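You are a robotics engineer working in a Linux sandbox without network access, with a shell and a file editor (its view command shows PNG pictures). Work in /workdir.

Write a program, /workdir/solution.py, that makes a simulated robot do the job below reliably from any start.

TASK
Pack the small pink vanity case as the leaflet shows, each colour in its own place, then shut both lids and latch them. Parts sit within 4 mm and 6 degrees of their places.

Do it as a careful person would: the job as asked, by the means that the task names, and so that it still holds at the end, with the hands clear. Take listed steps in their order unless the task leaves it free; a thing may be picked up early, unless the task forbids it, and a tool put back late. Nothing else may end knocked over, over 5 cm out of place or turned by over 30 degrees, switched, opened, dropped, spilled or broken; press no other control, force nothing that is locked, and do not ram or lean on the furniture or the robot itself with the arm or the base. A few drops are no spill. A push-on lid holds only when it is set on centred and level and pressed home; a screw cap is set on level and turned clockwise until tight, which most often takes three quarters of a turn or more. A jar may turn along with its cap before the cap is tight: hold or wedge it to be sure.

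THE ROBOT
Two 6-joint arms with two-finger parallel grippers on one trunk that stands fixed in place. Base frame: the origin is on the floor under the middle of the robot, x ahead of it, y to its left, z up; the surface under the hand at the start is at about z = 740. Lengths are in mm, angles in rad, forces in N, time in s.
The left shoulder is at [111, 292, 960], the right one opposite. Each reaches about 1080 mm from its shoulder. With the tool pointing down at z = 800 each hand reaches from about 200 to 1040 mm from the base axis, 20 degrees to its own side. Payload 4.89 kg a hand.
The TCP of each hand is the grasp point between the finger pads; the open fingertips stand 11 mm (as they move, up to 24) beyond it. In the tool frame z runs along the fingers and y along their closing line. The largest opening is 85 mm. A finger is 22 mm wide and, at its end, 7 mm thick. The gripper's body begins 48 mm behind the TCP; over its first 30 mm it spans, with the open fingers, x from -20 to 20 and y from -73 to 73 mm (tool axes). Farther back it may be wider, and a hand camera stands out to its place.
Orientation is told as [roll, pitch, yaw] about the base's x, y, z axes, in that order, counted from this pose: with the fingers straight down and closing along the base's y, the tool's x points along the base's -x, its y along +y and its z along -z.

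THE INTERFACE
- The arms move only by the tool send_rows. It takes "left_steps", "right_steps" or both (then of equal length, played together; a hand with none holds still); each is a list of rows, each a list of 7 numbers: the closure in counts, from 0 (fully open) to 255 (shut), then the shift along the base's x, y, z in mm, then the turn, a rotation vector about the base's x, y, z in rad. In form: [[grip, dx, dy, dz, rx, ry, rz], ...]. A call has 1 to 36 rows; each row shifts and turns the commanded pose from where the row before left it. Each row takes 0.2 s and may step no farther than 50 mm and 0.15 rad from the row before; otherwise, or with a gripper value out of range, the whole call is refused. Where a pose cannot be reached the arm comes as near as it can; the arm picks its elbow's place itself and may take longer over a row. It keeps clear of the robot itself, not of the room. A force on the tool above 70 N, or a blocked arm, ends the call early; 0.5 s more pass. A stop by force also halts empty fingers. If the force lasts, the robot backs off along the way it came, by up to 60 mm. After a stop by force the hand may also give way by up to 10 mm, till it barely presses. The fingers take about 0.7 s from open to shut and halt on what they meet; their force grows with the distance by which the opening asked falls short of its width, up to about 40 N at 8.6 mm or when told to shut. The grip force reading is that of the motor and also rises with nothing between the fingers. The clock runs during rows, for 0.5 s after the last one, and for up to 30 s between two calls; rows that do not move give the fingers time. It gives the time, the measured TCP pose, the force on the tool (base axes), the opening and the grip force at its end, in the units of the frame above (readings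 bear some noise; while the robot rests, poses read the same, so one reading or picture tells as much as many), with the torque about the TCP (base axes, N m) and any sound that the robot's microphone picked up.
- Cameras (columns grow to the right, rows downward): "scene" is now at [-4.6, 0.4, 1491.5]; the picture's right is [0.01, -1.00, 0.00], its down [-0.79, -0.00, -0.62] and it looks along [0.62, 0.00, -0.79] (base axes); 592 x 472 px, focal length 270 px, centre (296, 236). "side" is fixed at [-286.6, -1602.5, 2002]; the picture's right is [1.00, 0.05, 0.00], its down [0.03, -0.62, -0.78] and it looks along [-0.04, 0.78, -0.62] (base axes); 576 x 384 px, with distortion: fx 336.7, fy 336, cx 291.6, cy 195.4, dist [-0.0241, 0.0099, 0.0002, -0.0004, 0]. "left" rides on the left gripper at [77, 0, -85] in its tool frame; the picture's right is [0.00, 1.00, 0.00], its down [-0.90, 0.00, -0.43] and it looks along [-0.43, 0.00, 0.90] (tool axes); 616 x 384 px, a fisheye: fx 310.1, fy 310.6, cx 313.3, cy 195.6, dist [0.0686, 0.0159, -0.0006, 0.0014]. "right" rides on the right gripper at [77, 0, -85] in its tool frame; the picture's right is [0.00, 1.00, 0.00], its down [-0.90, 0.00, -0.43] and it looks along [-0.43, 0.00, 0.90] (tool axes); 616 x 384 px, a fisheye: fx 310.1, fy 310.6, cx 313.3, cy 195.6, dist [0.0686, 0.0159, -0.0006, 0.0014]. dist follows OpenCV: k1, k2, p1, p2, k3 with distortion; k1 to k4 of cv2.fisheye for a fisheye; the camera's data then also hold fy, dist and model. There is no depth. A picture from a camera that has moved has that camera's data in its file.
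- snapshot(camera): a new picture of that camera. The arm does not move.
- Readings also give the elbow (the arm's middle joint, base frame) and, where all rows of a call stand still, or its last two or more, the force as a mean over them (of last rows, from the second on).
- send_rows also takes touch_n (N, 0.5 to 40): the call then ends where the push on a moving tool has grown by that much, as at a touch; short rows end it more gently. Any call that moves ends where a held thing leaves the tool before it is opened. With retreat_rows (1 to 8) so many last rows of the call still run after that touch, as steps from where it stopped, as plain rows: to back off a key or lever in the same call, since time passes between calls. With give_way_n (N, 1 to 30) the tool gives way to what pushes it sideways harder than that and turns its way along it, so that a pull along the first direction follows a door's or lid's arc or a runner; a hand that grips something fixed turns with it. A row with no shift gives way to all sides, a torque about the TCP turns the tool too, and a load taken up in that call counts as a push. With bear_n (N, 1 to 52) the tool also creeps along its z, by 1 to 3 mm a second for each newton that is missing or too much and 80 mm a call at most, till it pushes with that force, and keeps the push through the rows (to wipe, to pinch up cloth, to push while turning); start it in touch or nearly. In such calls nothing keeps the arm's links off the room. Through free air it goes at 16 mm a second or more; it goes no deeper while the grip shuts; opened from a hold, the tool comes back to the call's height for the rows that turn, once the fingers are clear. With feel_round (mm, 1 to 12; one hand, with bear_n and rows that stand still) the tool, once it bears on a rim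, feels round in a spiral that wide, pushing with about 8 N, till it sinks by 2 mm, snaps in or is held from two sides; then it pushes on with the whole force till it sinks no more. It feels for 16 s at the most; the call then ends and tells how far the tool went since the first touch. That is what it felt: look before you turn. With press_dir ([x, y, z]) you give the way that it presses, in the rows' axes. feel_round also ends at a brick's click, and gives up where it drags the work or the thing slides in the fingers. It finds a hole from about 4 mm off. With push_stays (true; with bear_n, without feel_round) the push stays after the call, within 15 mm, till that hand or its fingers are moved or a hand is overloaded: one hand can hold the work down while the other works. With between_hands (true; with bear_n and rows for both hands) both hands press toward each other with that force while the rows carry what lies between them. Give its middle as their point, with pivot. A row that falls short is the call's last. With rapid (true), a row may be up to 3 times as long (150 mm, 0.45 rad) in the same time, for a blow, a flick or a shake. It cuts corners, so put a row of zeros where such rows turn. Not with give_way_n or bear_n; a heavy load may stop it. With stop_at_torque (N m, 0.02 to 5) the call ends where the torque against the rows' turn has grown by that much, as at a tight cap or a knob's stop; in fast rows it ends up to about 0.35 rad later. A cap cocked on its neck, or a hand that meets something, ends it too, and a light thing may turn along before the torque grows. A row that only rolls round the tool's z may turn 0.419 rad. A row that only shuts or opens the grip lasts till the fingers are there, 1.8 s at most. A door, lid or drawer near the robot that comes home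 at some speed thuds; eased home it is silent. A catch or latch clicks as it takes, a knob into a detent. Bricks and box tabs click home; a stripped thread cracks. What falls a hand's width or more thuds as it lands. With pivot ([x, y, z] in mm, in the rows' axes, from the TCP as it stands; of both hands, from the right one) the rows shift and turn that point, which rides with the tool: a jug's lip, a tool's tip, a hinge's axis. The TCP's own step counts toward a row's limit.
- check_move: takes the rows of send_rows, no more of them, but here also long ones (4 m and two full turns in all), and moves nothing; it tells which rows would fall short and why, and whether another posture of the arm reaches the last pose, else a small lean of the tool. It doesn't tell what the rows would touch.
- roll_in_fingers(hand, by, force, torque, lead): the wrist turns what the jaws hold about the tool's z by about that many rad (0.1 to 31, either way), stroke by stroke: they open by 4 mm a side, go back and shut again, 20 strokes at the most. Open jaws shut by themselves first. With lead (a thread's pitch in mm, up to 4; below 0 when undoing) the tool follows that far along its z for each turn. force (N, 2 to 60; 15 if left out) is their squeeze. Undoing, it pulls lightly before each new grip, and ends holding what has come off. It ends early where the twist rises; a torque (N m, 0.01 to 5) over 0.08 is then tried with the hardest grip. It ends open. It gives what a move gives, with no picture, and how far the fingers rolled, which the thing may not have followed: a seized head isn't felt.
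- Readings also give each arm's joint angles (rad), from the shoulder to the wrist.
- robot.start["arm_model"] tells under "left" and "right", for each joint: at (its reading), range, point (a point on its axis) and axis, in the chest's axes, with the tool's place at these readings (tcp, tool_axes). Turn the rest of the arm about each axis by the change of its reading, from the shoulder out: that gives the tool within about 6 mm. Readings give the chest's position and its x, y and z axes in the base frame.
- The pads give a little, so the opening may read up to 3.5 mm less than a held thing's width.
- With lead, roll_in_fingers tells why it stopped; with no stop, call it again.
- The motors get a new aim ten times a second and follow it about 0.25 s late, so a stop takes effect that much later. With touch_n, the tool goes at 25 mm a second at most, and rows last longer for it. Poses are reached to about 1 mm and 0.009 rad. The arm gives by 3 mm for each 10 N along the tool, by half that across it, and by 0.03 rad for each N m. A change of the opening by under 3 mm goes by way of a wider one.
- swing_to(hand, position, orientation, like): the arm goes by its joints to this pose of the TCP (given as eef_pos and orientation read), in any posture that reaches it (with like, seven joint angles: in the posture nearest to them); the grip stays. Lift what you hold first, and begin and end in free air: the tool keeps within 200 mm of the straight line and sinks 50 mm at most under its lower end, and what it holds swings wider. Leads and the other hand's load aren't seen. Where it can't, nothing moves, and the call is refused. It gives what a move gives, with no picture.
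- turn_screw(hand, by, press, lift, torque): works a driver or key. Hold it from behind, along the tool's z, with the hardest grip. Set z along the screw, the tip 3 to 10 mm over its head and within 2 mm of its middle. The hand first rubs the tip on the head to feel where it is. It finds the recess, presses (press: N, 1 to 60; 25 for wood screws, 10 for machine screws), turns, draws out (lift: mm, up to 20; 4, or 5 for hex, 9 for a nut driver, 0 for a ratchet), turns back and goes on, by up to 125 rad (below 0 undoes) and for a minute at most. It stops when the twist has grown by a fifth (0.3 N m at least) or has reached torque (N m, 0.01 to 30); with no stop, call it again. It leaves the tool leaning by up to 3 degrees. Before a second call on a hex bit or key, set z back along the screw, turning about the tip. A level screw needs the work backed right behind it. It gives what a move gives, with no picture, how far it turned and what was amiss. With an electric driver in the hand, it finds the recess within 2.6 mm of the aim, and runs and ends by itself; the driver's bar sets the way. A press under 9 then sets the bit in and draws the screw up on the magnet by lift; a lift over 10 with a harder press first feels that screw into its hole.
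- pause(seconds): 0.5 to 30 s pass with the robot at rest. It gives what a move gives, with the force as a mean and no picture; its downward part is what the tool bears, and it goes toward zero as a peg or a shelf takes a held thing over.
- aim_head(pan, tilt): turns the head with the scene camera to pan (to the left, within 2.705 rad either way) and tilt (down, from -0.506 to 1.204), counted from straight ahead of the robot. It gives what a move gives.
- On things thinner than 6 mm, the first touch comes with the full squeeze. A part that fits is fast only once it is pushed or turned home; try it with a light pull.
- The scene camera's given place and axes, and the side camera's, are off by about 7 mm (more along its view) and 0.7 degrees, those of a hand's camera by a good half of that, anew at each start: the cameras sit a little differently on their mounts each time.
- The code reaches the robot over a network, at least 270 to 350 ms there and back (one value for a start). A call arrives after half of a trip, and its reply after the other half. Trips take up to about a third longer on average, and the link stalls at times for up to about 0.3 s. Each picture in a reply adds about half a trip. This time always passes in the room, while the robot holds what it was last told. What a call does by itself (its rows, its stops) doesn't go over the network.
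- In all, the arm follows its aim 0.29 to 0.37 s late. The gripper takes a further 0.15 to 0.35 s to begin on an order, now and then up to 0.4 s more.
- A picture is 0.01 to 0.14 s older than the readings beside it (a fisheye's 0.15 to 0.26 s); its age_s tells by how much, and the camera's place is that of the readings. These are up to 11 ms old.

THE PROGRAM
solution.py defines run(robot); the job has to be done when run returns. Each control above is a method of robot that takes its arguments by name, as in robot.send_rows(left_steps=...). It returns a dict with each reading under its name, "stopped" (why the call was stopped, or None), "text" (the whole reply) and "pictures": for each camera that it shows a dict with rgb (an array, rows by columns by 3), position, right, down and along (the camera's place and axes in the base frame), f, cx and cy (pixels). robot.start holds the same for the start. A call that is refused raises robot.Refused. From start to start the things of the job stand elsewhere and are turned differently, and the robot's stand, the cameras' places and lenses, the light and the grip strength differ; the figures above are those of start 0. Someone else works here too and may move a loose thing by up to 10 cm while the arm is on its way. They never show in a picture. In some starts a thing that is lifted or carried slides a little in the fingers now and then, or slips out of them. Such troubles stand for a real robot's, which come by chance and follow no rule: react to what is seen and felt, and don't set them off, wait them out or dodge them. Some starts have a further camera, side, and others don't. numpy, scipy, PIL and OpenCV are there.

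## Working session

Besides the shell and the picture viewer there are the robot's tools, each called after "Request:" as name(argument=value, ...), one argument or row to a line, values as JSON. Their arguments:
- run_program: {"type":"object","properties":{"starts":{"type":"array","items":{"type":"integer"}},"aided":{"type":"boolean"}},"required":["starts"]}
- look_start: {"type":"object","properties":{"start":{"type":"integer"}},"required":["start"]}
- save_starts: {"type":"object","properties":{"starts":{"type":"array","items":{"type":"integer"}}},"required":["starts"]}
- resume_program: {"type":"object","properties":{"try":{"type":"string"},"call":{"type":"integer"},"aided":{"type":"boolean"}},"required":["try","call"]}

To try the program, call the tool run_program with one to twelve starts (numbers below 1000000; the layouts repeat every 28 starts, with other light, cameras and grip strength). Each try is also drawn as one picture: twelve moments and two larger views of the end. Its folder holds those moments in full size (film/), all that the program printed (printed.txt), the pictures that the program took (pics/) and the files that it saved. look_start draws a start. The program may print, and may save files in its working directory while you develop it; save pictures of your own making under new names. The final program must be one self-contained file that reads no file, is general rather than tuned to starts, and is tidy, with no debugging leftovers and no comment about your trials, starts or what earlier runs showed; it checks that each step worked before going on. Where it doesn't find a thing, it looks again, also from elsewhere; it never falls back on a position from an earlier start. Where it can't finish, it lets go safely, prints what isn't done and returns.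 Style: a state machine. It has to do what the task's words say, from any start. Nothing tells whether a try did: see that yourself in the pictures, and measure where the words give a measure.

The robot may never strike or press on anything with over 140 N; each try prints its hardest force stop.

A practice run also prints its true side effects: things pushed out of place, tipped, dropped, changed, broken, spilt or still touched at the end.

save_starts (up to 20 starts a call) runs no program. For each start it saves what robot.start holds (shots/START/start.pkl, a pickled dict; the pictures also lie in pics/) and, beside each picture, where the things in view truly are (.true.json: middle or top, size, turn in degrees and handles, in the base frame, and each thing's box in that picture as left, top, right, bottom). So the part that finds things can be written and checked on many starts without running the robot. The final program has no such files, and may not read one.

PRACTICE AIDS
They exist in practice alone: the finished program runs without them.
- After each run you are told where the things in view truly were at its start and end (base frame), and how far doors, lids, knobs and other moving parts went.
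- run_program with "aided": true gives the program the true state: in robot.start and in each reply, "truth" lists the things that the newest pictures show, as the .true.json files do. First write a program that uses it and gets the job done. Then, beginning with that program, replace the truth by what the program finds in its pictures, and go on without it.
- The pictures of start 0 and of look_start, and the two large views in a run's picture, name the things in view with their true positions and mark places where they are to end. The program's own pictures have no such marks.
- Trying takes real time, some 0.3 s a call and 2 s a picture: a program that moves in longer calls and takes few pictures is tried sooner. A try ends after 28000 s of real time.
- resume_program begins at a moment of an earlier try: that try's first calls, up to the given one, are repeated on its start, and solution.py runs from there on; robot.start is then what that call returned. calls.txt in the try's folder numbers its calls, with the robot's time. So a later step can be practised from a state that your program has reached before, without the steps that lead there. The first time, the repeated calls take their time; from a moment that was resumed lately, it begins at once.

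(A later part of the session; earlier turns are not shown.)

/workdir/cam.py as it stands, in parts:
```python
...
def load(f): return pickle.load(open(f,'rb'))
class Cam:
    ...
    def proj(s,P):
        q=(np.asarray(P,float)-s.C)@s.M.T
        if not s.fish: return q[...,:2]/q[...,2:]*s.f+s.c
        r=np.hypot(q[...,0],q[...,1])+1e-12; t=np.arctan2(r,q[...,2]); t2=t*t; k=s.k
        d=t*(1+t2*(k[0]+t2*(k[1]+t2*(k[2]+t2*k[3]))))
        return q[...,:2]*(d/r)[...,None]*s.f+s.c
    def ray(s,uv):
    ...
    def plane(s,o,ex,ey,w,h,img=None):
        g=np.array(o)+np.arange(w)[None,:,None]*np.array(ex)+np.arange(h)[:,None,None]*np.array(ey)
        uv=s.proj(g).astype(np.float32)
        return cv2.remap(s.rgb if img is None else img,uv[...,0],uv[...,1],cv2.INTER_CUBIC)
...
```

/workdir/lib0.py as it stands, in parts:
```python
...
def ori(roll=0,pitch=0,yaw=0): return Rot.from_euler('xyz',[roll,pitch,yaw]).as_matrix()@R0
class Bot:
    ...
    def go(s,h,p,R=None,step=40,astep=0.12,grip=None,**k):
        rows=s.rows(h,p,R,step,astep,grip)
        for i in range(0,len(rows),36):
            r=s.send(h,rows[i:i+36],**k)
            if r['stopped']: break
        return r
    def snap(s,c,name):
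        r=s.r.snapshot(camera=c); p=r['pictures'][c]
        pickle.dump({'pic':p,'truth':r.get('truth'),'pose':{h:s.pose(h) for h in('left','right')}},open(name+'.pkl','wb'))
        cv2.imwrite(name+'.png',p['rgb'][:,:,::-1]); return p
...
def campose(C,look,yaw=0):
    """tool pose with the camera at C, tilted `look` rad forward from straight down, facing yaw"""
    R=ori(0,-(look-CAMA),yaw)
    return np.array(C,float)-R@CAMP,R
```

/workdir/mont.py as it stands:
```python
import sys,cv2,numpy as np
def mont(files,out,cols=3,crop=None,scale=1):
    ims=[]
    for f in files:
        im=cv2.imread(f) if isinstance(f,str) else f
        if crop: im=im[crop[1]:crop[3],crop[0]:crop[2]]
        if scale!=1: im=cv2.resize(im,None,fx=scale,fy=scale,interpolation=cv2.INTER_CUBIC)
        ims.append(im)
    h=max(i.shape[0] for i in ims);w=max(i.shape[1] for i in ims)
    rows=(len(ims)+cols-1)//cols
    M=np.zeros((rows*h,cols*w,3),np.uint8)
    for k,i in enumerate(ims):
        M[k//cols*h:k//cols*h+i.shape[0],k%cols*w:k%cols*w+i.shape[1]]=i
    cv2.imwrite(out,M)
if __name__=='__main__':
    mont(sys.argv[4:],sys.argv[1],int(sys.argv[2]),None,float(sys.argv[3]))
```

View /workdir/v/a.png

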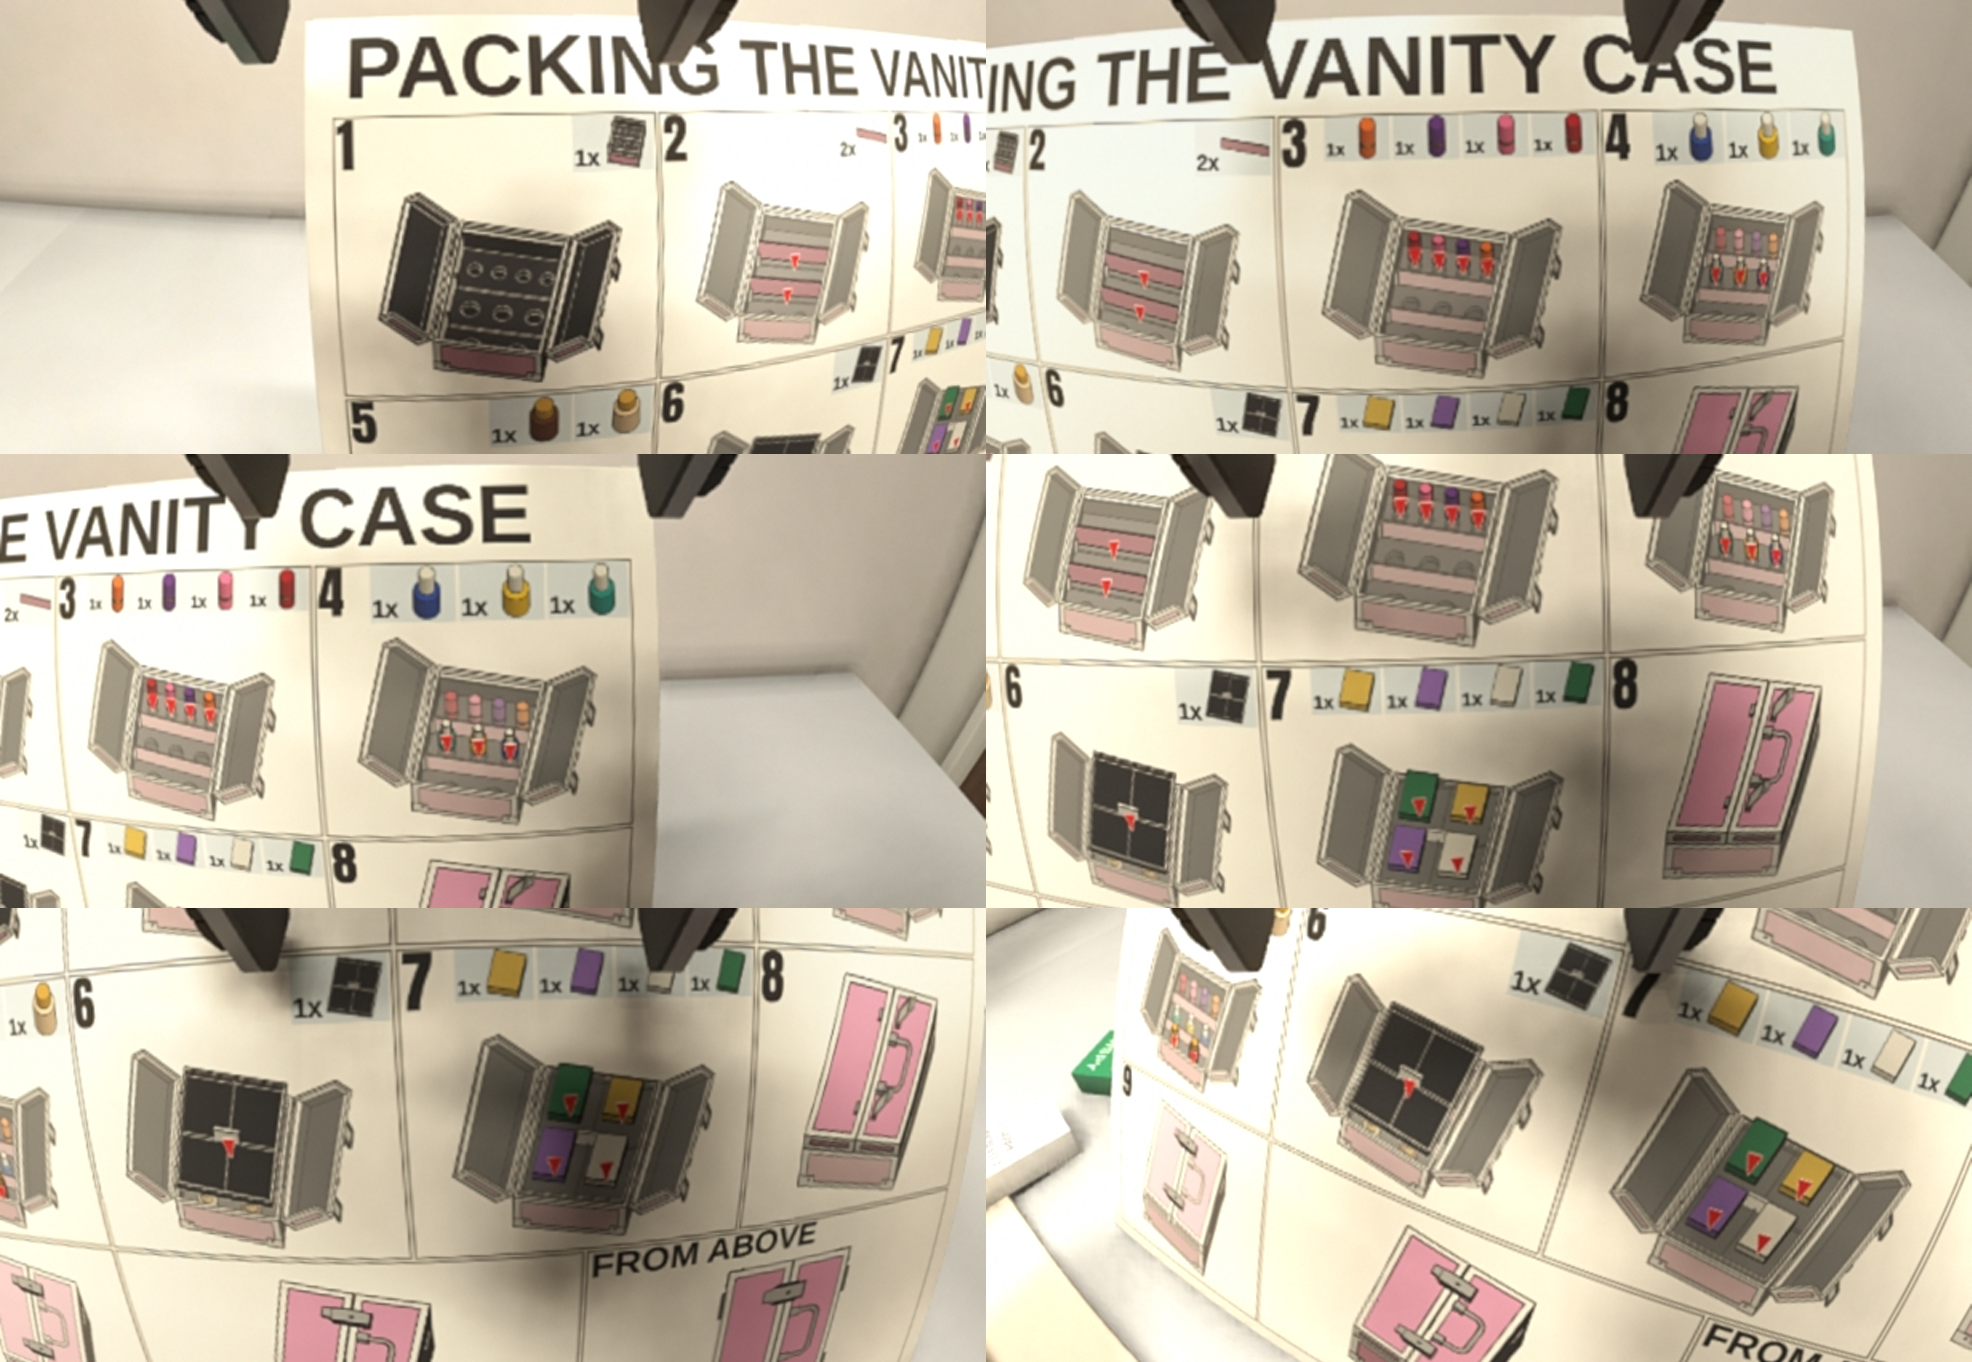

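```bash
cd /workdir; cat >> lib0.py <<'E'
def lookat(T,dist,look,yaw):
    a=np.array([math.sin(look)*math.cos(yaw),math.sin(look)*math.sin(yaw),-math.cos(look)])
    return campose(np.array(T,float)-dist*a,look,yaw)
E
cp lib0.py solution.py; cat >> solution.py <<'E'
def run(robot):
    b=Bot(robot)
    k=0
    T=[550,-67,780]
    def shot(h,T,d,look,yaw):
        nonlocal k
        p,R=lookat(T,d,look,yaw); print(k,p)
        b.go(h,p,R)
        robot.pause(seconds=0.5)
        b.snap(h,f'c{k:02d}');k+=1
    for d,look,yaw in [(320,0.1,0),(320,0.1,1.57),(300,0.45,1.57),(330,0.2,2.8),(330,.5,0),(320,0.1,-1.57),(300,0.45,-1.57),(330,0.3,-2.5),(320,-0.2,0),(230,0.0,0),(200,0.1,0)]:
        shot('right',T,d,look,yaw)
    b.go('right',[550,-100,1080],ori())
    b.go('right',[550,-400,1080],ori())
    for d,look,yaw in [(300,0.1,0),(250,0.6,0),(250,0.6,0.8)]:
        shot('right',[560,-380,770],d,look,yaw)
    for T,d,look,yaw in [([550,-230,880],230,1.0,1.57),([550,-230,880],230,1.3,1.57),([500,-230,880],200,1.2,0.8),([450,-230,880],200,1.3,0.0),([450,-200,880],200,0.9,0.0)]:
        shot('right',T,d,look,yaw)
    b.go('right',[400,-400,1080],ori())
    b.go('left',[550,300,1100],ori())
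    T=[550,-67,780]
    for d,look,yaw in [(320,0.1,0),(320,0.1,-1.57),(330,0.5,-1.57),(320,0.1,1.57),(320,0.1,0)]:
        shot('left',T,d,look,yaw)
    b.go('left',[550,300,1100],ori())
    for T,d,look,yaw in [([550,100,880],250,1.0,-1.57),([480,100,880],230,1.1,-0.8),([450,90,880],200,1.2,0.0)]:
        shot('left',T,d,look,yaw)
    b.go('left',[450,300,1050],ori())
    for T,d,look,yaw in [([550,300,760],330,0.1,0),([550,300,760],330,0.5,0),([480,250,780],200,0.9,0),([700,300,760],250,0.4,0)]:
        shot('left',T,d,look,yaw)
E
```

```text
(no output)
```

Request:
run_program(
  starts=[0],
  aided=true,
)

```text
start 0: the program ran to its end; ended at 156 s after 99 calls; force stops 0; side effects: none; picture: runs/006_start0/film.png
truly, at the start (base frame, mm): case divider middle [646.0, -367.0, 776.0], turned -90.0 degrees; case divider middle [684.0, -367.0, 776.0], turned -90.0 degrees; matte lip colour middle [565.0, 168.0, 782.0], turned -179.0 degrees; matte lip colour middle [520.0, 482.0, 776.0], turned 51.0 degrees; matte lip colour middle [585.0, 230.0, 782.0], turned -17.0 degrees; matte lip colour middle [619.0, 164.0, 782.0], turned 158.0 degrees; nail lacquer middle [365.0, 138.0, 782.0], turned 94.0 degrees; nail lacquer middle [438.0, 164.0, 782.0], turned -16.0 degrees; nail lacquer middle [633.0, 353.0, 782.0], turned -172.0 degrees; skin tint middle [465.0, 287.0, 782.0], turned -5.0 degrees; skin tint middle [496.0, 460.0, 758.0], turned 179.0 degrees; small lift-out tray middle [508.0, -386.0, 766.0], turned 89.0 degrees; wispy lash box middle [827.0, 234.0, 750.0], turned -156.0 degrees; cotton pad box middle [715.0, 236.0, 755.0], turned 83.0 degrees; brow palette middle [421.0, 481.0, 750.0], turned -82.0 degrees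; hoop earring box middle [637.0, 434.0, 754.0], turned -153.0 degrees
truly, at the end (base frame, mm): case divider middle [646.0, -367.0, 776.0], turned -90.0 degrees; case divider middle [684.0, -367.0, 776.0], turned -90.0 degrees; matte lip colour middle [565.0, 168.0, 782.0], turned -179.0 degrees; matte lip colour middle [520.0, 482.0, 776.0], turned 51.0 degrees; matte lip colour middle [585.0, 230.0, 782.0], turned -17.0 degrees; matte lip colour middle [619.0, 164.0, 782.0], turned 158.0 degrees; nail lacquer middle [365.0, 138.0, 782.0], turned 94.0 degrees; nail lacquer middle [438.0, 164.0, 782.0], turned -16.0 degrees; nail lacquer middle [633.0, 353.0, 782.0], turned -172.0 degrees; skin tint middle [465.0, 287.0, 782.0], turned -5.0 degrees; skin tint middle [496.0, 460.0, 758.0], turned 179.0 degrees; small lift-out tray middle [508.0, -386.0, 766.0], turned 89.0 degrees; wispy lash box middle [827.0, 234.0, 750.0], turned -156.0 degrees; cotton pad box middle [715.0, 236.0, 755.0], turned 83.0 degrees; brow palette middle [421.0, 481.0, 750.0], turned -82.0 degrees; hoop earring box middle [637.0, 434.0, 754.0], turned -153.0 degrees
0 [561.61303438 -67.         992.30444263]
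1 [550.00924777 -55.3869693  992.30444263]
2 [ 549.95764302 -120.19043274  965.4061422 ]
3 [ 560.954987    -70.89482468 1002.2038394 ]
4 [473.22681349 -67.         988.84349518]
5 [550.00924777 -78.6130307  992.30444263]
6 [549.95764302 -13.80956726 965.4061422 ]
7 [577.04022875 -46.8003462  999.93300721]
8 [623.83460825 -67.         979.39029453]
9 [582.75009545 -67.         900.08443583]
10 [573.59304438 -67.         872.9039428 ]
11 [ 573.60970271 -380.          962.40435933]
12 [ 507.93219784 -380.          904.10876888]
13 [ 523.7240129  -417.35115502  904.10876888]
14 [ 549.93362409 -313.35258995  972.44015265]
15 [ 549.91483467 -336.947695    943.67906847]
16 [ 449.77095475 -281.71776168  943.16716291]
17 [ 371.95901665 -230.          935.65410361]
18 [ 399.79222308 -200.          961.65141436]
19 [561.61303438 -67.         992.30444263]
20 [550.00924777 -78.6130307  992.30444263]
21 [549.93886346   9.77316217 988.84349518]
22 [550.00924777 -55.3869693  992.30444263]
23 [561.61303438 -67.         992.30444263]
24 [549.92022237 200.18200431 983.24619877]
25 [415.7881538  166.11499267 963.65696045]
26 [377.90503582  90.         943.16716291]
27 [560.61470021 300.         982.25448428]
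28 [473.22681349 300.         968.84349518]
29 [429.79222308 250.         861.65141436]
30 [675.61338669 300.         901.77979759]
```

```bash
cd /workdir/runs/006_start0; python3 -c "
import sys; sys.path.insert(0,'/workdir')
import cv2
from mont import mont
mont([cv2.imread(f'c{i:02d}.png')[::-1,::-1] for i in [2,4,6,9,12,14,15,16,17,24,25,26]],'/workdir/v/a.png',3,None,1.05)
"
```

```text
(no output)
```

View /workdir/v/a.png

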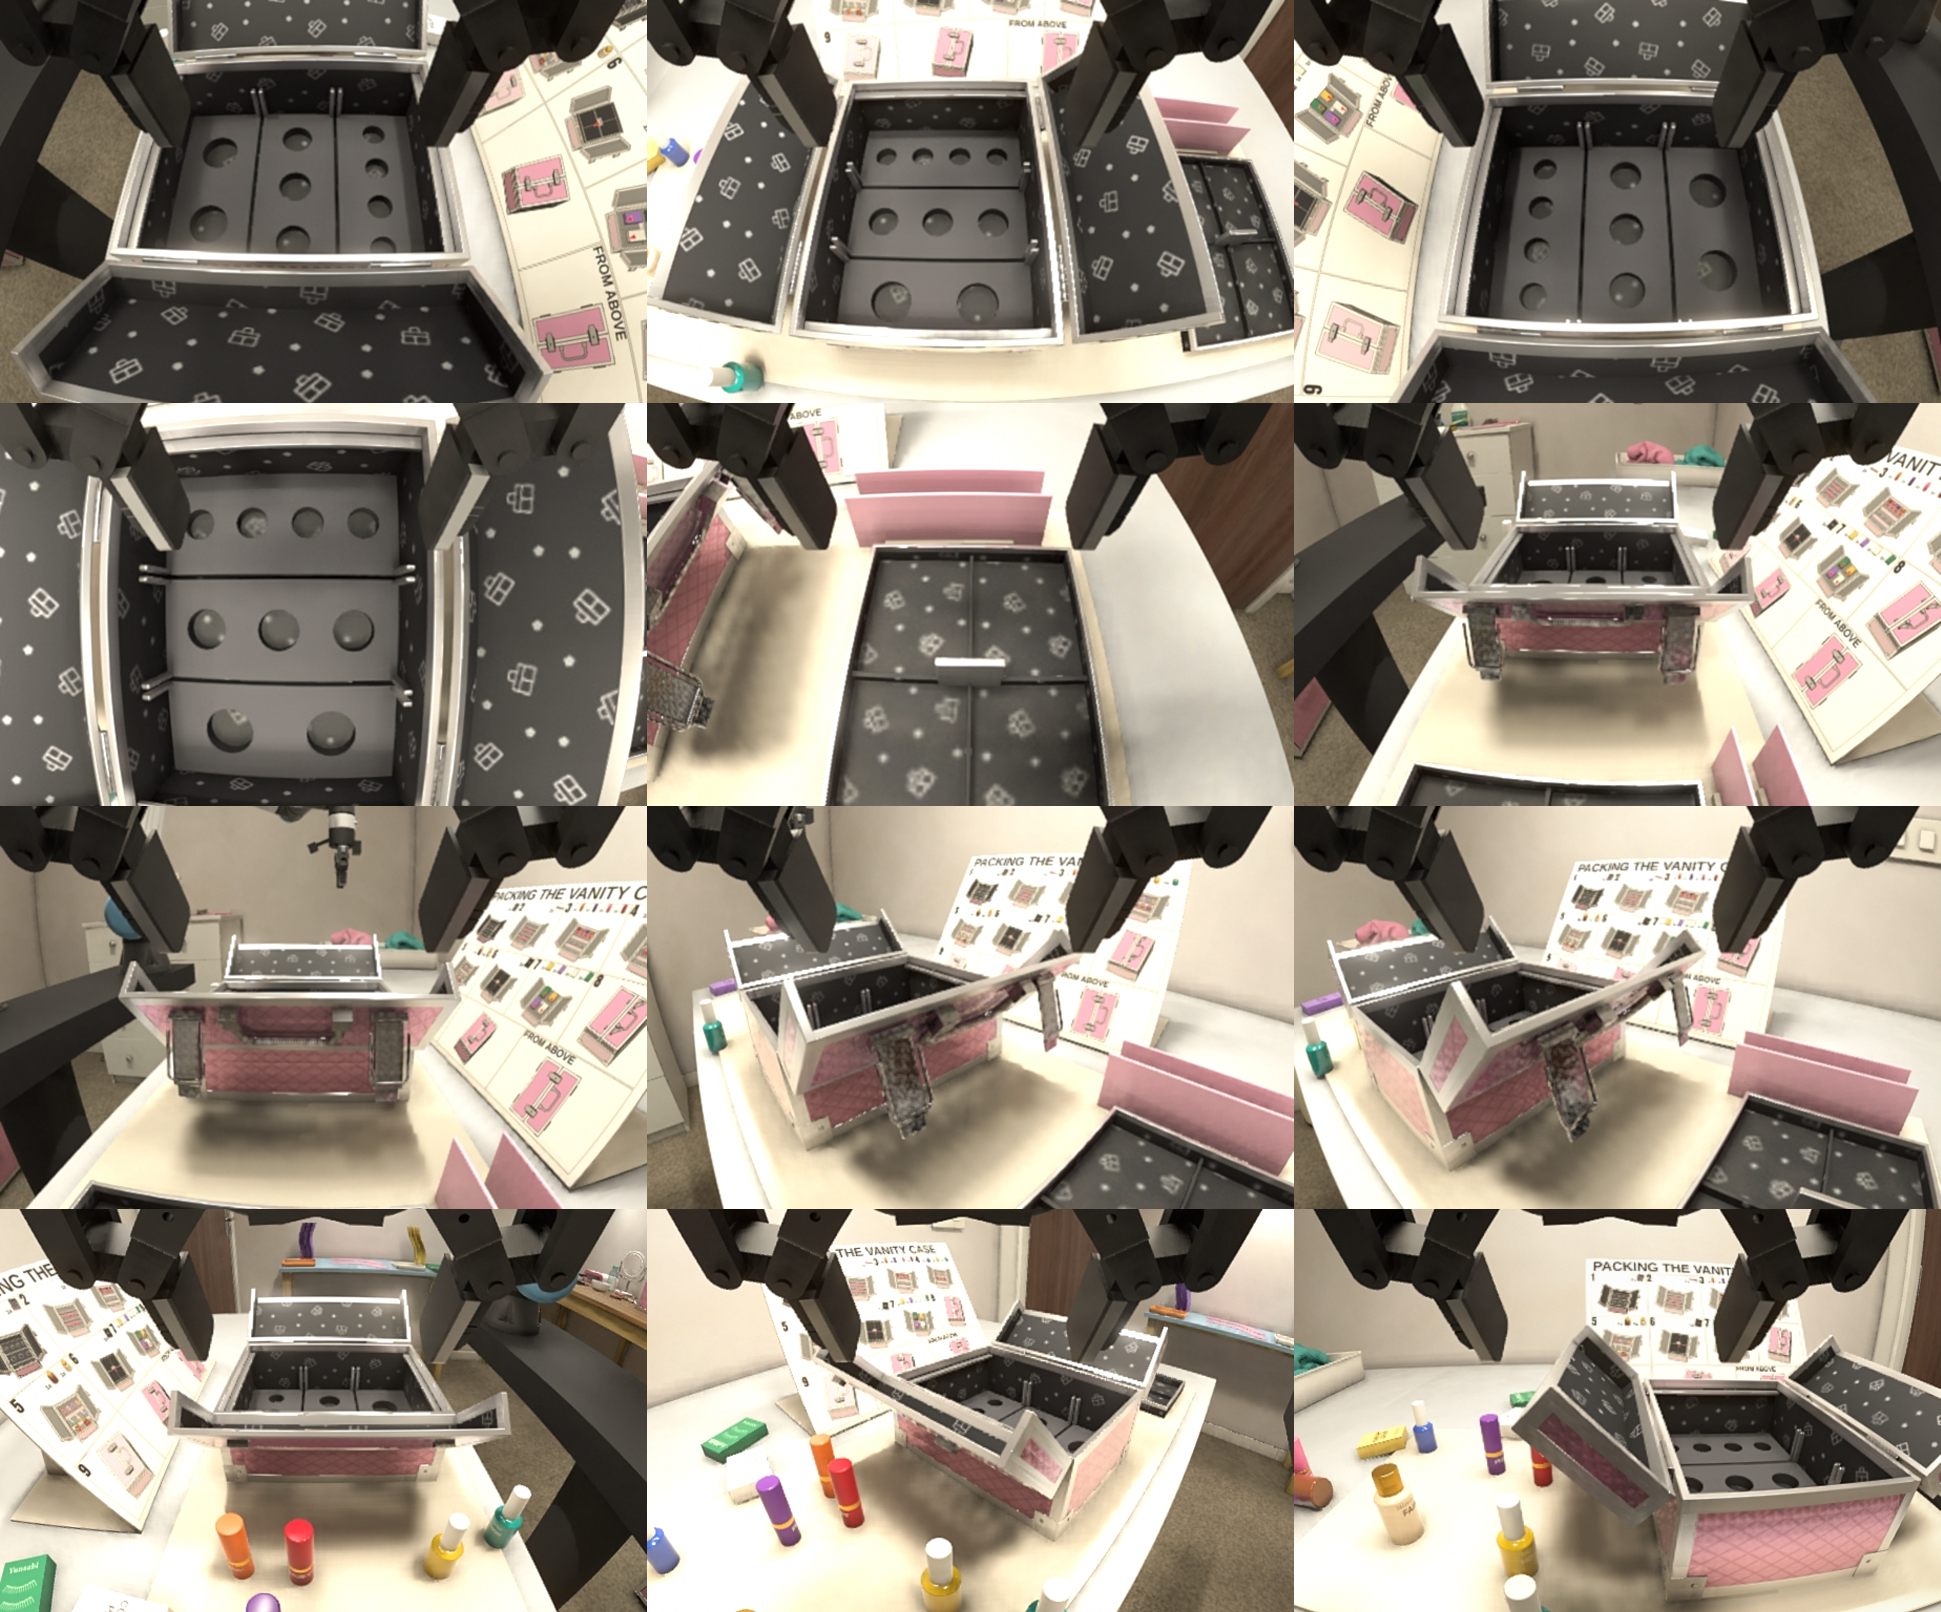

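```bash
cd /workdir; cat > ba.py <<'E'
from cam import *
from scipy.optimize import least_squares
from scipy.spatial.transform import Rotation as Rot
import copy,sys,itertools
def corrected(p,m):
    c=Cam(p); M=c.M.copy()
    c.C=c.C+m[:3]@M; c.M=Rot.from_rotvec(m[3:6]).as_matrix().T@M
    if len(m)>6: c.f=c.f*(1+m[6]); c.c=c.c+m[7:9]
    return c
def calib(files,intr=False):
    P=[load(f)['pic'] for f in files]
    sift=cv2.SIFT_create(contrastThreshold=0.02)
    F=[]
    for p in P:
        g=cv2.cvtColor(p['rgb'],cv2.COLOR_RGB2GRAY); g=cv2.resize(g,None,fx=2,fy=2,interpolation=cv2.INTER_CUBIC)
        k,d=sift.detectAndCompute(g,None); F.append(((np.array([q.pt for q in k])-0.25+.5)/2-.5,d))
    pairs=[]
    bf=cv2.BFMatcher()
    for i,j in itertools.combinations(range(len(P)),2):
        m=[a for a,b in bf.knnMatch(F[i][1],F[j][1],k=2) if a.distance<0.7*b.distance]
        if not m: continue
        a=F[i][0][[x.queryIdx for x in m]];b=F[j][0][[x.trainIdx for x in m]]
        ok=np.linalg.norm(a-b,axis=1)>4
        if ok.sum() and np.linalg.norm(P[i]['position']-P[j]['position'])>30: pairs.append((i,j,a[ok],b[ok]))
    def res(m):
        C=[corrected(p,m) for p in P]; out=[]
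        for i,j,a,b in pairs:
            ra,rb=C[i].ray(a),C[j].ray(b); t=C[j].C-C[i].C; t/=np.linalg.norm(t)
            na=np.cross(t,ra);nb=np.cross(t,rb)
            out.append(310*np.sum(na*rb,1)/np.sqrt(np.sum(na**2,1)+np.sum(nb**2,1)))
        return np.concatenate(out)
    m=np.zeros(9 if intr else 6)
    for fs in (3,1,0.3):
        m=least_squares(res,m,loss='cauchy',f_scale=fs,x_scale=[1,1,1,.003,.003,.003,.003,1,1][:len(m)]).x
    r=res(m); print(len(r),np.median(abs(r)),m[:3].round(2),np.degrees(m[3:6]).round(3),m[6:])
    return m
if __name__=='__main__':
    D='runs/006_start0/'
    R=[D+f'c{i:02d}.pkl' for i in range(19)];L=[D+f'c{i:02d}.pkl' for i in range(19,31)]
    calib(R,True);calib(L,True)
    pickle.dump((calib(R),calib(L)),open('m006.pkl','wb'))
    for f in R[:2]+L[:2]:
        d=load(f);h='right' if f in R else 'left';p,Rm=d['pose'][h]; print(Rm.T@(d['pic']['position']-p),Rm.T@d['pic']['along'])
    print(d['truth'][:3])
E
python3 ba.py
```

```text
Still running in the background as job /tmp/bash_jobs.1000/d2902fc6f33b (pid 1268).
```

```bash
cat /tmp/bash_jobs.1000/d2902fc6f33b/stdout /tmp/bash_jobs.1000/d2902fc6f33b/stderr; top -bn1 | head -12
```

```text
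top - 16:59:18 up 32 min,  0 users,  load average: 1.69, 1.22, 0.69
Tasks: 76 total, 2 running, 74 sleep, 0 d-sleep, 0 stopped, 0 zombie
%Cpu(s): 45.5 us,  0.0 sy,  0.0 ni, 43.2 id,  2.3 wa,  0.0 hi,  0.0 si,  9.1 st 
MiB Mem :   3987.3 total,   3343.1 free,    556.4 used,    305.3 buff/cache     
MiB Swap:      0.0 total,      0.0 free,      0.0 used.   3430.9 avail Mem 

  PID USER      PR  NI    VIRT    RES    SHR S  %CPU  %MEM     TIME+ COMMAND
 1271 agent     20   0  795956 317708  57244 R  91.2   7.8  11:06.58 python3.13
 1398 agent     20   0    8484   5604   3344 R   4.8   0.1   0:00.01 top
    1 root      10 -10   67324  12964   9904 S   0.0   0.3   0:09.53 process_a+
    2 root      20   0       0      0      0 S   0.0   0.0   0:00.00 kthreadd
    3 root      20   0       0      0      0 S   0.0   0.0   0:00.00 pool_work+
```

```bash
kill -- -$(cat /tmp/bash_jobs.1000/d2902fc6f33b/pid); cd /workdir; python3 - <<'E'
s=open('ba.py').read()
s=s.replace("cv2.SIFT_create(contrastThreshold=0.02)","cv2.SIFT_create(1200)").replace("; g=cv2.resize(g,None,fx=2,fy=2,interpolation=cv2.INTER_CUBIC)","").replace("(np.array([q.pt for q in k])-0.25+.5)/2-.5","np.array([q.pt for q in k])-0.25")
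a=s.index("    def res(m):");b=s.index("    m=np.zeros(9")
s=s[:a]+'''    I=np.concatenate([[i]*len(a) for i,j,a,b in pairs]);J=np.concatenate([[j]*len(a) for i,j,a,b in pairs])
    A=np.concatenate([p[2] for p in pairs]);B=np.concatenate([p[3] for p in pairs])
    C0=[Cam(p) for p in P];Ms=np.array([c.M for c in C0]);Cs=np.array([c.C for c in C0])
    def res(m):
        c=Cam(P[0]);c.M=np.eye(3)
        if len(m)>6: c.f=c.f*(1+m[6]); c.c=c.c+m[7:9]
        M=Rot.from_rotvec(m[3:6]).as_matrix().T@Ms; C=Cs+m[:3]@Ms
        ra=np.einsum('ni,nij->nj',c.ray(A),M[I]);rb=np.einsum('ni,nij->nj',c.ray(B),M[J])
        t=C[J]-C[I];t/=np.linalg.norm(t,axis=1,keepdims=True)
        na=np.cross(t,ra);nb=np.cross(t,rb)
        return 310*np.sum(na*rb,1)/np.sqrt(np.sum(na**2,1)+np.sum(nb**2,1))
'''+s[b:]
s=s.replace("[:len(m)]).x","[:len(m)],max_nfev=30).x")
open('ba.py','w').write(s)
E
export OMP_NUM_THREADS=1 OPENBLAS_NUM_THREADS=1; time timeout 300 python3 ba.py
```

```text
11109 0.07655782686301456 [ -24494.23   -9106.38 -175613.15] [-4.233  7.495 24.403] [  780.30039131 -1195.54702505 13216.47720463]
3766 0.1503051376547631 [-50714.29 -11230.83 -75467.77] [-11.302  35.937   3.193] [ 391.32020235 4855.44103159 9663.39566188]
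11109 26.591451340160255 [-5.42  2.68  7.14] [-0.216  0.074 -0.25 ] []
3766 36.15577236932154 [8.43 2.72 1.03] [-0.154 -1.537 -0.32 ] []
[ 7.72469287e+01  7.58457206e-02 -8.48313990e+01] [-0.43238848  0.00120798  0.90159729]
[ 77.08268745   0.14905392 -84.32435638] [-0.43122316 -0.00201979  0.90222852]
[ 76.35872733   0.33272009 -84.92422539] [-0.43205361 -0.00281642  0.9018416 ]
[ 76.36413893   0.15206452 -85.04319586] [-0.43032375  0.00283983  0.90265116]
[{'name': 'case divider', 'centre': [646.0, -367.0, 776.0], 'size': [178.0, 3.0, 60.0], 'yaw': -90.0, 'tilt': 2, 'foot_top_z': [746.0, 806.0]}, {'name': 'case divider', 'centre': [684.0, -367.0, 776.0], 'size': [178.0, 3.0, 60.0], 'yaw': -90.0, 'tilt': 2, 'foot_top_z': [746.0, 806.0]}, {'name': 'matte lip colour', 'centre': [565.0, 168.0, 782.0], 'size': [22.0, 22.0, 72.0], 'yaw': -179.0, 'tilt': 0, 'foot_top_z': [746.0, 818.0]}]
real	0m46.217s
user	0m59.453s
sys	0m1.779s
```

```bash
cd /workdir; cat > t1.py <<'E'
from cam import *
from mont import mont
D='runs/006_start0/'
ims=[]
for i in [0,1,3,5,9,19]:
    c=Cam(load(D+f'c{i:02d}.pkl')['pic'])
    im=c.plane([700,50,765],[0,-.5,0],[-.5,0,0],480,600)
    im=np.clip(im*1.6,0,255).astype(np.uint8)
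    for k in range(0,600,40): cv2.line(im,(0,k),(8,k),(255,0,0)); cv2.putText(im,str(700-k//2),(8,k+4),0,.35,(255,0,0))
    for k in range(0,480,40): cv2.line(im,(k,0),(k,8),(255,0,0)); cv2.putText(im,str(50-k//2),(k-10,20),0,.35,(255,0,0))
    ims.append(im[:,:,::-1])
mont(ims,'v/a.png',3)
E
python3 t1.py
```

```text
(no output)
```

View /workdir/v/a.png

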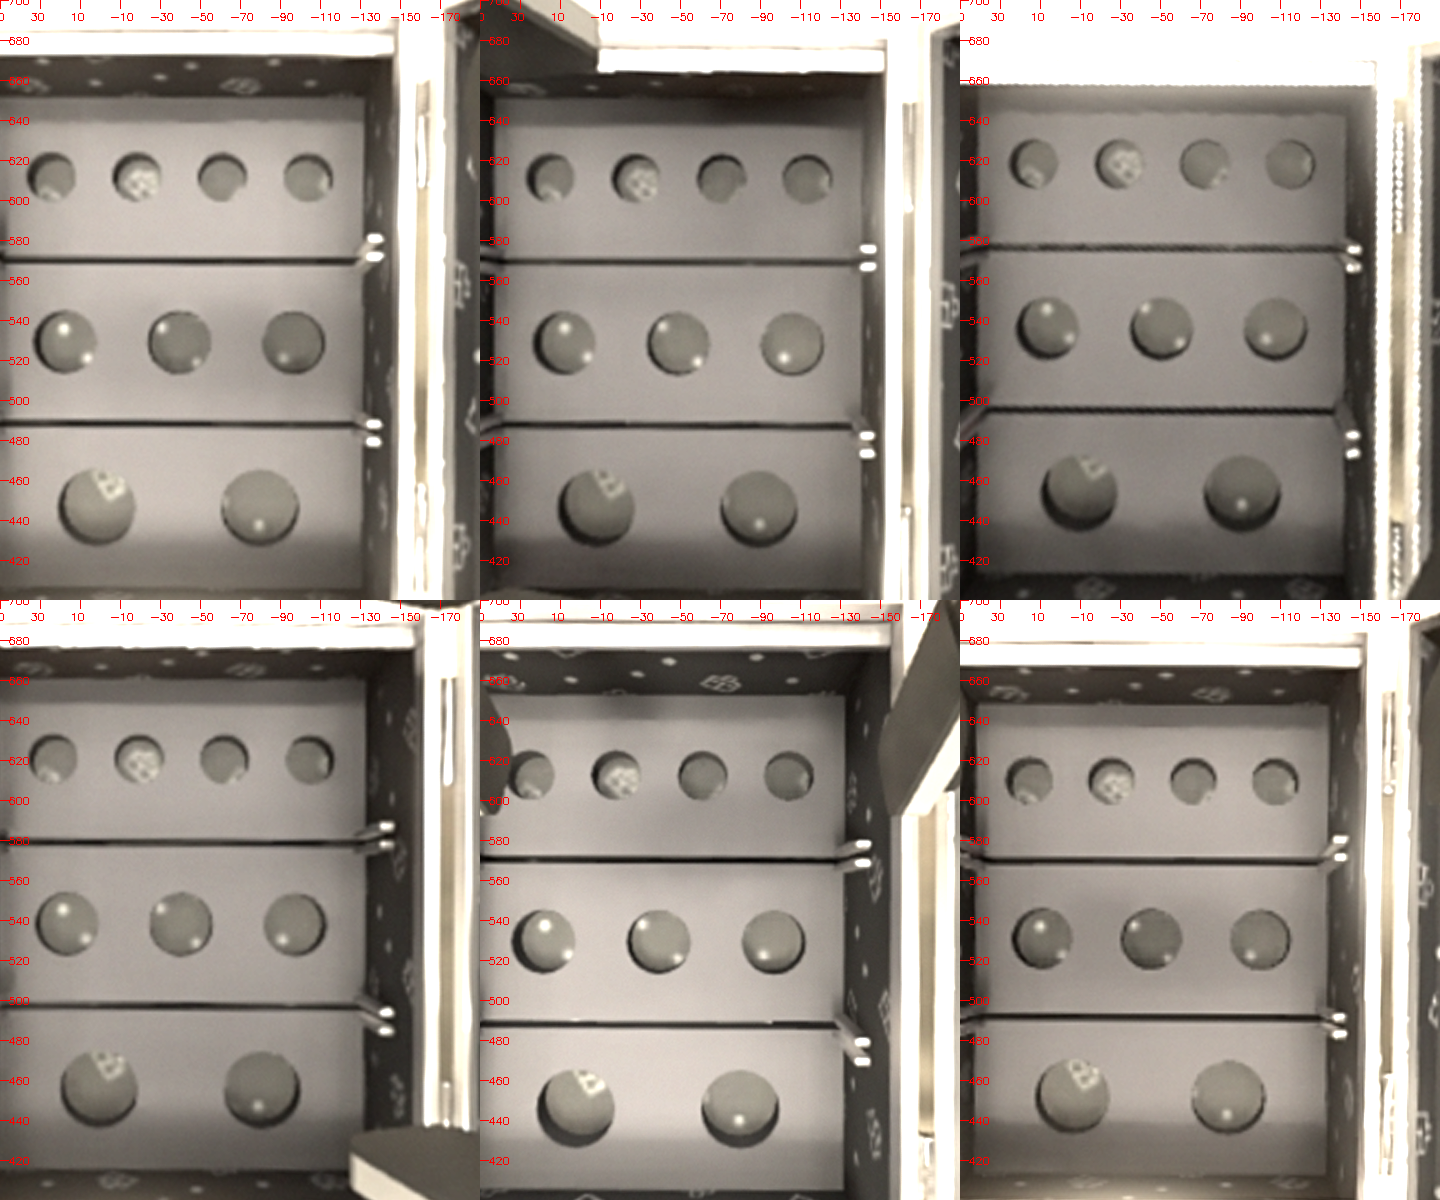

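```bash
cd /workdir; cat > fit1.py <<'E'
from cam import *
from scipy.optimize import least_squares
from scipy.spatial.transform import Rotation as Rot
from scipy.ndimage import map_coordinates,gaussian_filter1d
def corrected(p,m):
    c=Cam(p); M=c.M.copy()
    c.C=c.C+m[:3]@M; c.M=Rot.from_rotvec(m[3:6]).as_matrix().T@M
    if len(m)>6: c.f=c.f*(1+m[6]); c.c=c.c+m[7:9]
    return c
ang=np.arange(24)*np.pi/12; U=np.c_[np.cos(ang),np.sin(ang),0*ang]
def model(g):
    rowx,py,r,slot=g[0:2],g[2:5],g[5:8],g[8:10]
    H=[(rowx[0],k*py[0],r[0]) for k in(-1.5,-.5,.5,1.5)]+[(0,k*py[1],r[1]) for k in(-1,0,1)]+[(rowx[1],k*py[2],r[2]) for k in(-.5,.5)]
    P=[np.array([x,y,0])+U*r for x,y,r in H];N=[U]*9;K=[np.zeros(24*9)]
    ys=np.linspace(-70,70,29)
    for s in slot: P.append(np.c_[ys*0+s,ys,ys*0]);N.append(np.tile([1,0,0],(29,1)));K.append(np.ones(29))
    return np.concatenate(P),np.concatenate(N),np.concatenate(K)
def world(P,c,vec=False):
    R=Rot.from_rotvec([0,0,c[3]]).as_matrix(); return P@R.T+(0 if vec else c[:3])
def measure(cam,gray,P,N,K,w):
    t=np.arange(-w-2,w+2.01,.25)
    uv=cam.proj(P[:,None]+N[:,None]*t[None,:,None])
    I=map_coordinates(gray,[uv[...,1],uv[...,0]],order=3,mode='nearest')
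    g=np.where(K[:,None]==0,gaussian_filter1d(I,2,order=1),gaussian_filter1d(I,4,order=2)*4)
    g[:,:8]=-9;g[:,-8:]=-9
    j=g.argmax(1);i=np.arange(len(j));a,b,c=g[i,j-1],g[i,j],g[i,j+1]
    d=t[j]+.25*.5*(a-c)/(a-2*b+c-1e-9)
    u=cam.proj(P+N*d[:,None]); T=np.cross(N,[0,0,1.]); tt=cam.proj(P+N*d[:,None]+T)-u; n=np.c_[tt[:,1],-tt[:,0]];n/=np.linalg.norm(n,axis=1,keepdims=True)
    ok=(j>8)&(j<len(t)-9)&(b>0.5)&(u[:,0]>3)&(u[:,0]<612)&(u[:,1]>3)&(u[:,1]<380)
    return u,n,ok
def coarse(cam,gray,P,N,K):
    best=None
    gs=cv2.GaussianBlur(gray,(0,0),1)
    S=lambda Q:(lambda uv:map_coordinates(gs,[uv[...,1],uv[...,0]],order=1,mode='nearest'))(cam.proj(Q))
    d=np.stack(np.meshgrid(np.arange(-15,16,1.),np.arange(-15,16,1.),[0]),-1).reshape(-1,1,3)
    sc=np.clip(S(P+N*2+d)-S(P+d-N*1.5*(1-K[:,None])),-10,15).sum(1); return d[sc.argmax(),0]
def fit(files,g,case,freeg=True,intr=False):
    pics=[load(f)['pic'] for f in files]; G=[cv2.cvtColor(p['rgb'],cv2.COLOR_RGB2GRAY).astype(np.float32) for p in pics]
    nm=9 if intr else 6
    x=np.r_[np.zeros(nm),case,g]
    for it,w in enumerate([3,2.5,1.5,1.5]):
        m,c,g=x[:nm],x[nm:nm+4],x[nm+4:];P,N,K=model(g);P=world(P,c);N=world(N,c,1)
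        obs=[]
        for p,gr in zip(pics,G):
            cam=corrected(p,m); off=coarse(cam,gr,P,N,K) if it==0 else 0
            obs.append(measure(cam,gr,P+off,N,K,w))
        def res(x,split=False):
            P=world(model(x[nm+4:] if freeg else g)[0],x[nm:nm+4]); r=[np.sum((corrected(p,x[:nm]).proj(P[ok])-u[ok])*n[ok],1) for p,(u,n,ok) in zip(pics,obs)]
            return r if split else np.concatenate(r)
        x=least_squares(res,x,loss='soft_l1',f_scale=.3,x_scale='jac',max_nfev=40).x
    np.set_printoptions(precision=3,suppress=True,linewidth=150)
    print('mount',x[:3],np.degrees(x[3:6]),x[6:nm],'case',x[nm:nm+4],'geom',x[nm+4:])
    P=world(model(x[nm+4:])[0],x[nm:nm+4])
    for p,(u,n,ok),r in zip(pics,obs,res(x,1)):
        cam=corrected(p,x[:nm]); J=np.stack([np.sum((cam.proj(P[ok]+e)-cam.proj(P[ok]))*n[ok],1) for e in np.eye(3)[:2]],1)
        print('  n',ok.sum(),'med',np.median(abs(r)).round(2),'shift',np.linalg.lstsq(J,-np.clip(r,-1.5,1.5))[0])
    return x
if __name__=='__main__':
    D='runs/006_start0/';g=[83,-83,43,57,81,12.3,15.7,19,41,-41]
    R=[D+f'c{i:02d}.pkl' for i in range(11)];L=[D+f'c{i:02d}.pkl' for i in range(19,24)]
    fit(R,g,[533,-45,765,0],intr=True)
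    a=fit(R,g,[533,-45,765,0]);b=fit(L,g,[533,-45,765,0])
    pickle.dump((a,b),open('m006.pkl','wb'))
E
export OMP_NUM_THREADS=1 OPENBLAS_NUM_THREADS=1; time timeout 300 python3 fit1.py
```

```text
mount [-5.513  3.039  7.239] [-0.051  0.057 -0.619] [-0.009 -0.384 -0.788] case [533.17  -44.904 764.832   0.006] geom [ 81.68  -81.769  42.394  56.492  80.734  12.182  15.643  19.112  40.045 -40.645]
  n 263 med 0.18 shift [0.087 0.178]
  n 259 med 0.17 shift [-0.013 -0.181]
  n 256 med 0.18 shift [-0.071  0.105]
  n 261 med 0.16 shift [-0.046 -0.004]
  n 263 med 0.23 shift [ 0.073 -0.073]
  n 264 med 0.19 shift [-0.074 -0.121]
  n 261 med 0.22 shift [-0.195  0.107]
  n 271 med 0.22 shift [ 0.255 -0.032]
  n 265 med 0.13 shift [-0.014 -0.093]
  n 264 med 0.13 shift [ 0.04  -0.035]
  n 257 med 0.21 shift [-0.055  0.041]
mount [-5.442  3.025  6.838] [-0.193  0.124 -0.616] [] case [533.306 -45.094 764.847   0.006] geom [ 81.007 -81.042  42.043  56.023  80.015  12.079  15.514  18.93   39.728 -40.298]
  n 263 med 0.18 shift [0.09  0.152]
  n 259 med 0.16 shift [-0.03  -0.177]
  n 257 med 0.18 shift [-0.075  0.124]
  n 261 med 0.17 shift [-0.038  0.015]
  n 263 med 0.23 shift [ 0.068 -0.068]
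  n 264 med 0.19 shift [-0.072 -0.129]
  n 261 med 0.22 shift [-0.179  0.118]
  n 271 med 0.23 shift [ 0.257 -0.026]
  n 265 med 0.13 shift [-0.032 -0.081]
  n 264 med 0.14 shift [ 0.057 -0.044]
  n 257 med 0.19 shift [-0.067  0.037]
mount [-1.251  1.91  -6.158] [-0.284  0.159 -0.716] [] case [533.704 -45.605 764.205   0.007] geom [ 80.684 -80.766  41.867  55.812  79.731  12.104  15.512  18.884  39.509 -39.941]
  n 264 med 0.17 shift [-0.017  0.018]
  n 267 med 0.16 shift [ 0.02  -0.031]
  n 257 med 0.18 shift [ 0.04  -0.034]
  n 271 med 0.19 shift [0.073 0.13 ]
  n 269 med 0.17 shift [-0.081 -0.116]
real	0m13.478s
user	0m12.055s
sys	0m0.900s
```

```bash
cd /workdir; cat > t2.py <<'E'
from fit1 import *
from mont import mont
D='runs/006_start0/'
a,b=load('m006.pkl')
CASE=np.array([533.4,-45.2,0,0.0062])
def getcam(i):
    c=corrected(load(D+f'c{i:02d}.pkl')['pic'],(a if i<19 else b)[:6])
    R=Rot.from_rotvec([0,0,CASE[3]]).as_matrix(); c.C=(c.C-CASE[:3])@R; c.M=c.M@R; return c
def sect(c,ax,val,ur,vr,s=4,gam=0.7):
    # ax: normal axis; ur,vr: (axis,from,to)
    o=np.zeros(3);o[ax]=val;o[ur[0]]=ur[1];o[vr[0]]=vr[1]
    ex=np.zeros(3);ex[ur[0]]=np.sign(ur[2]-ur[1])/s;ey=np.zeros(3);ey[vr[0]]=np.sign(vr[2]-vr[1])/s
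    w=int(abs(ur[2]-ur[1])*s);h=int(abs(vr[2]-vr[1])*s)
    im=c.plane(o,ex,ey,w,h); im=(255*(im/255.)**gam).astype(np.uint8)[:,:,::-1].copy()
    ov=im.copy()
    for u in range(int(min(ur[1:])//10*10),int(max(ur[1:]))+1,10):
        k=int(abs(u-ur[1])*s);cv2.line(ov,(k,0),(k,h),(255,160,0))
        if u%20==0 or s>4: cv2.putText(im,str(u),(k-10,12),0,.36,(0,0,255));cv2.putText(ov,str(u),(k-10,12),0,.36,(0,0,255))
    for v in range(int(min(vr[1:])//10*10),int(max(vr[1:]))+1,10):
        k=int(abs(v-vr[1])*s);cv2.line(ov,(0,k),(w,k),(255,160,0));cv2.putText(im,str(v),(0,k+4),0,.36,(0,0,255));cv2.putText(ov,str(v),(0,k+4),0,.36,(0,0,255))
    return cv2.addWeighted(im,.7,ov,.3,0)
if __name__=='__main__':
    ims=[sect(getcam(i),2,840,(1,110,-110),(0,140,-140),2.8) for i in [0,1,5,4,8,21]]
    mont(ims,'v/a.png',3)
E
python3 t2.py
```

```text
(no output)
```

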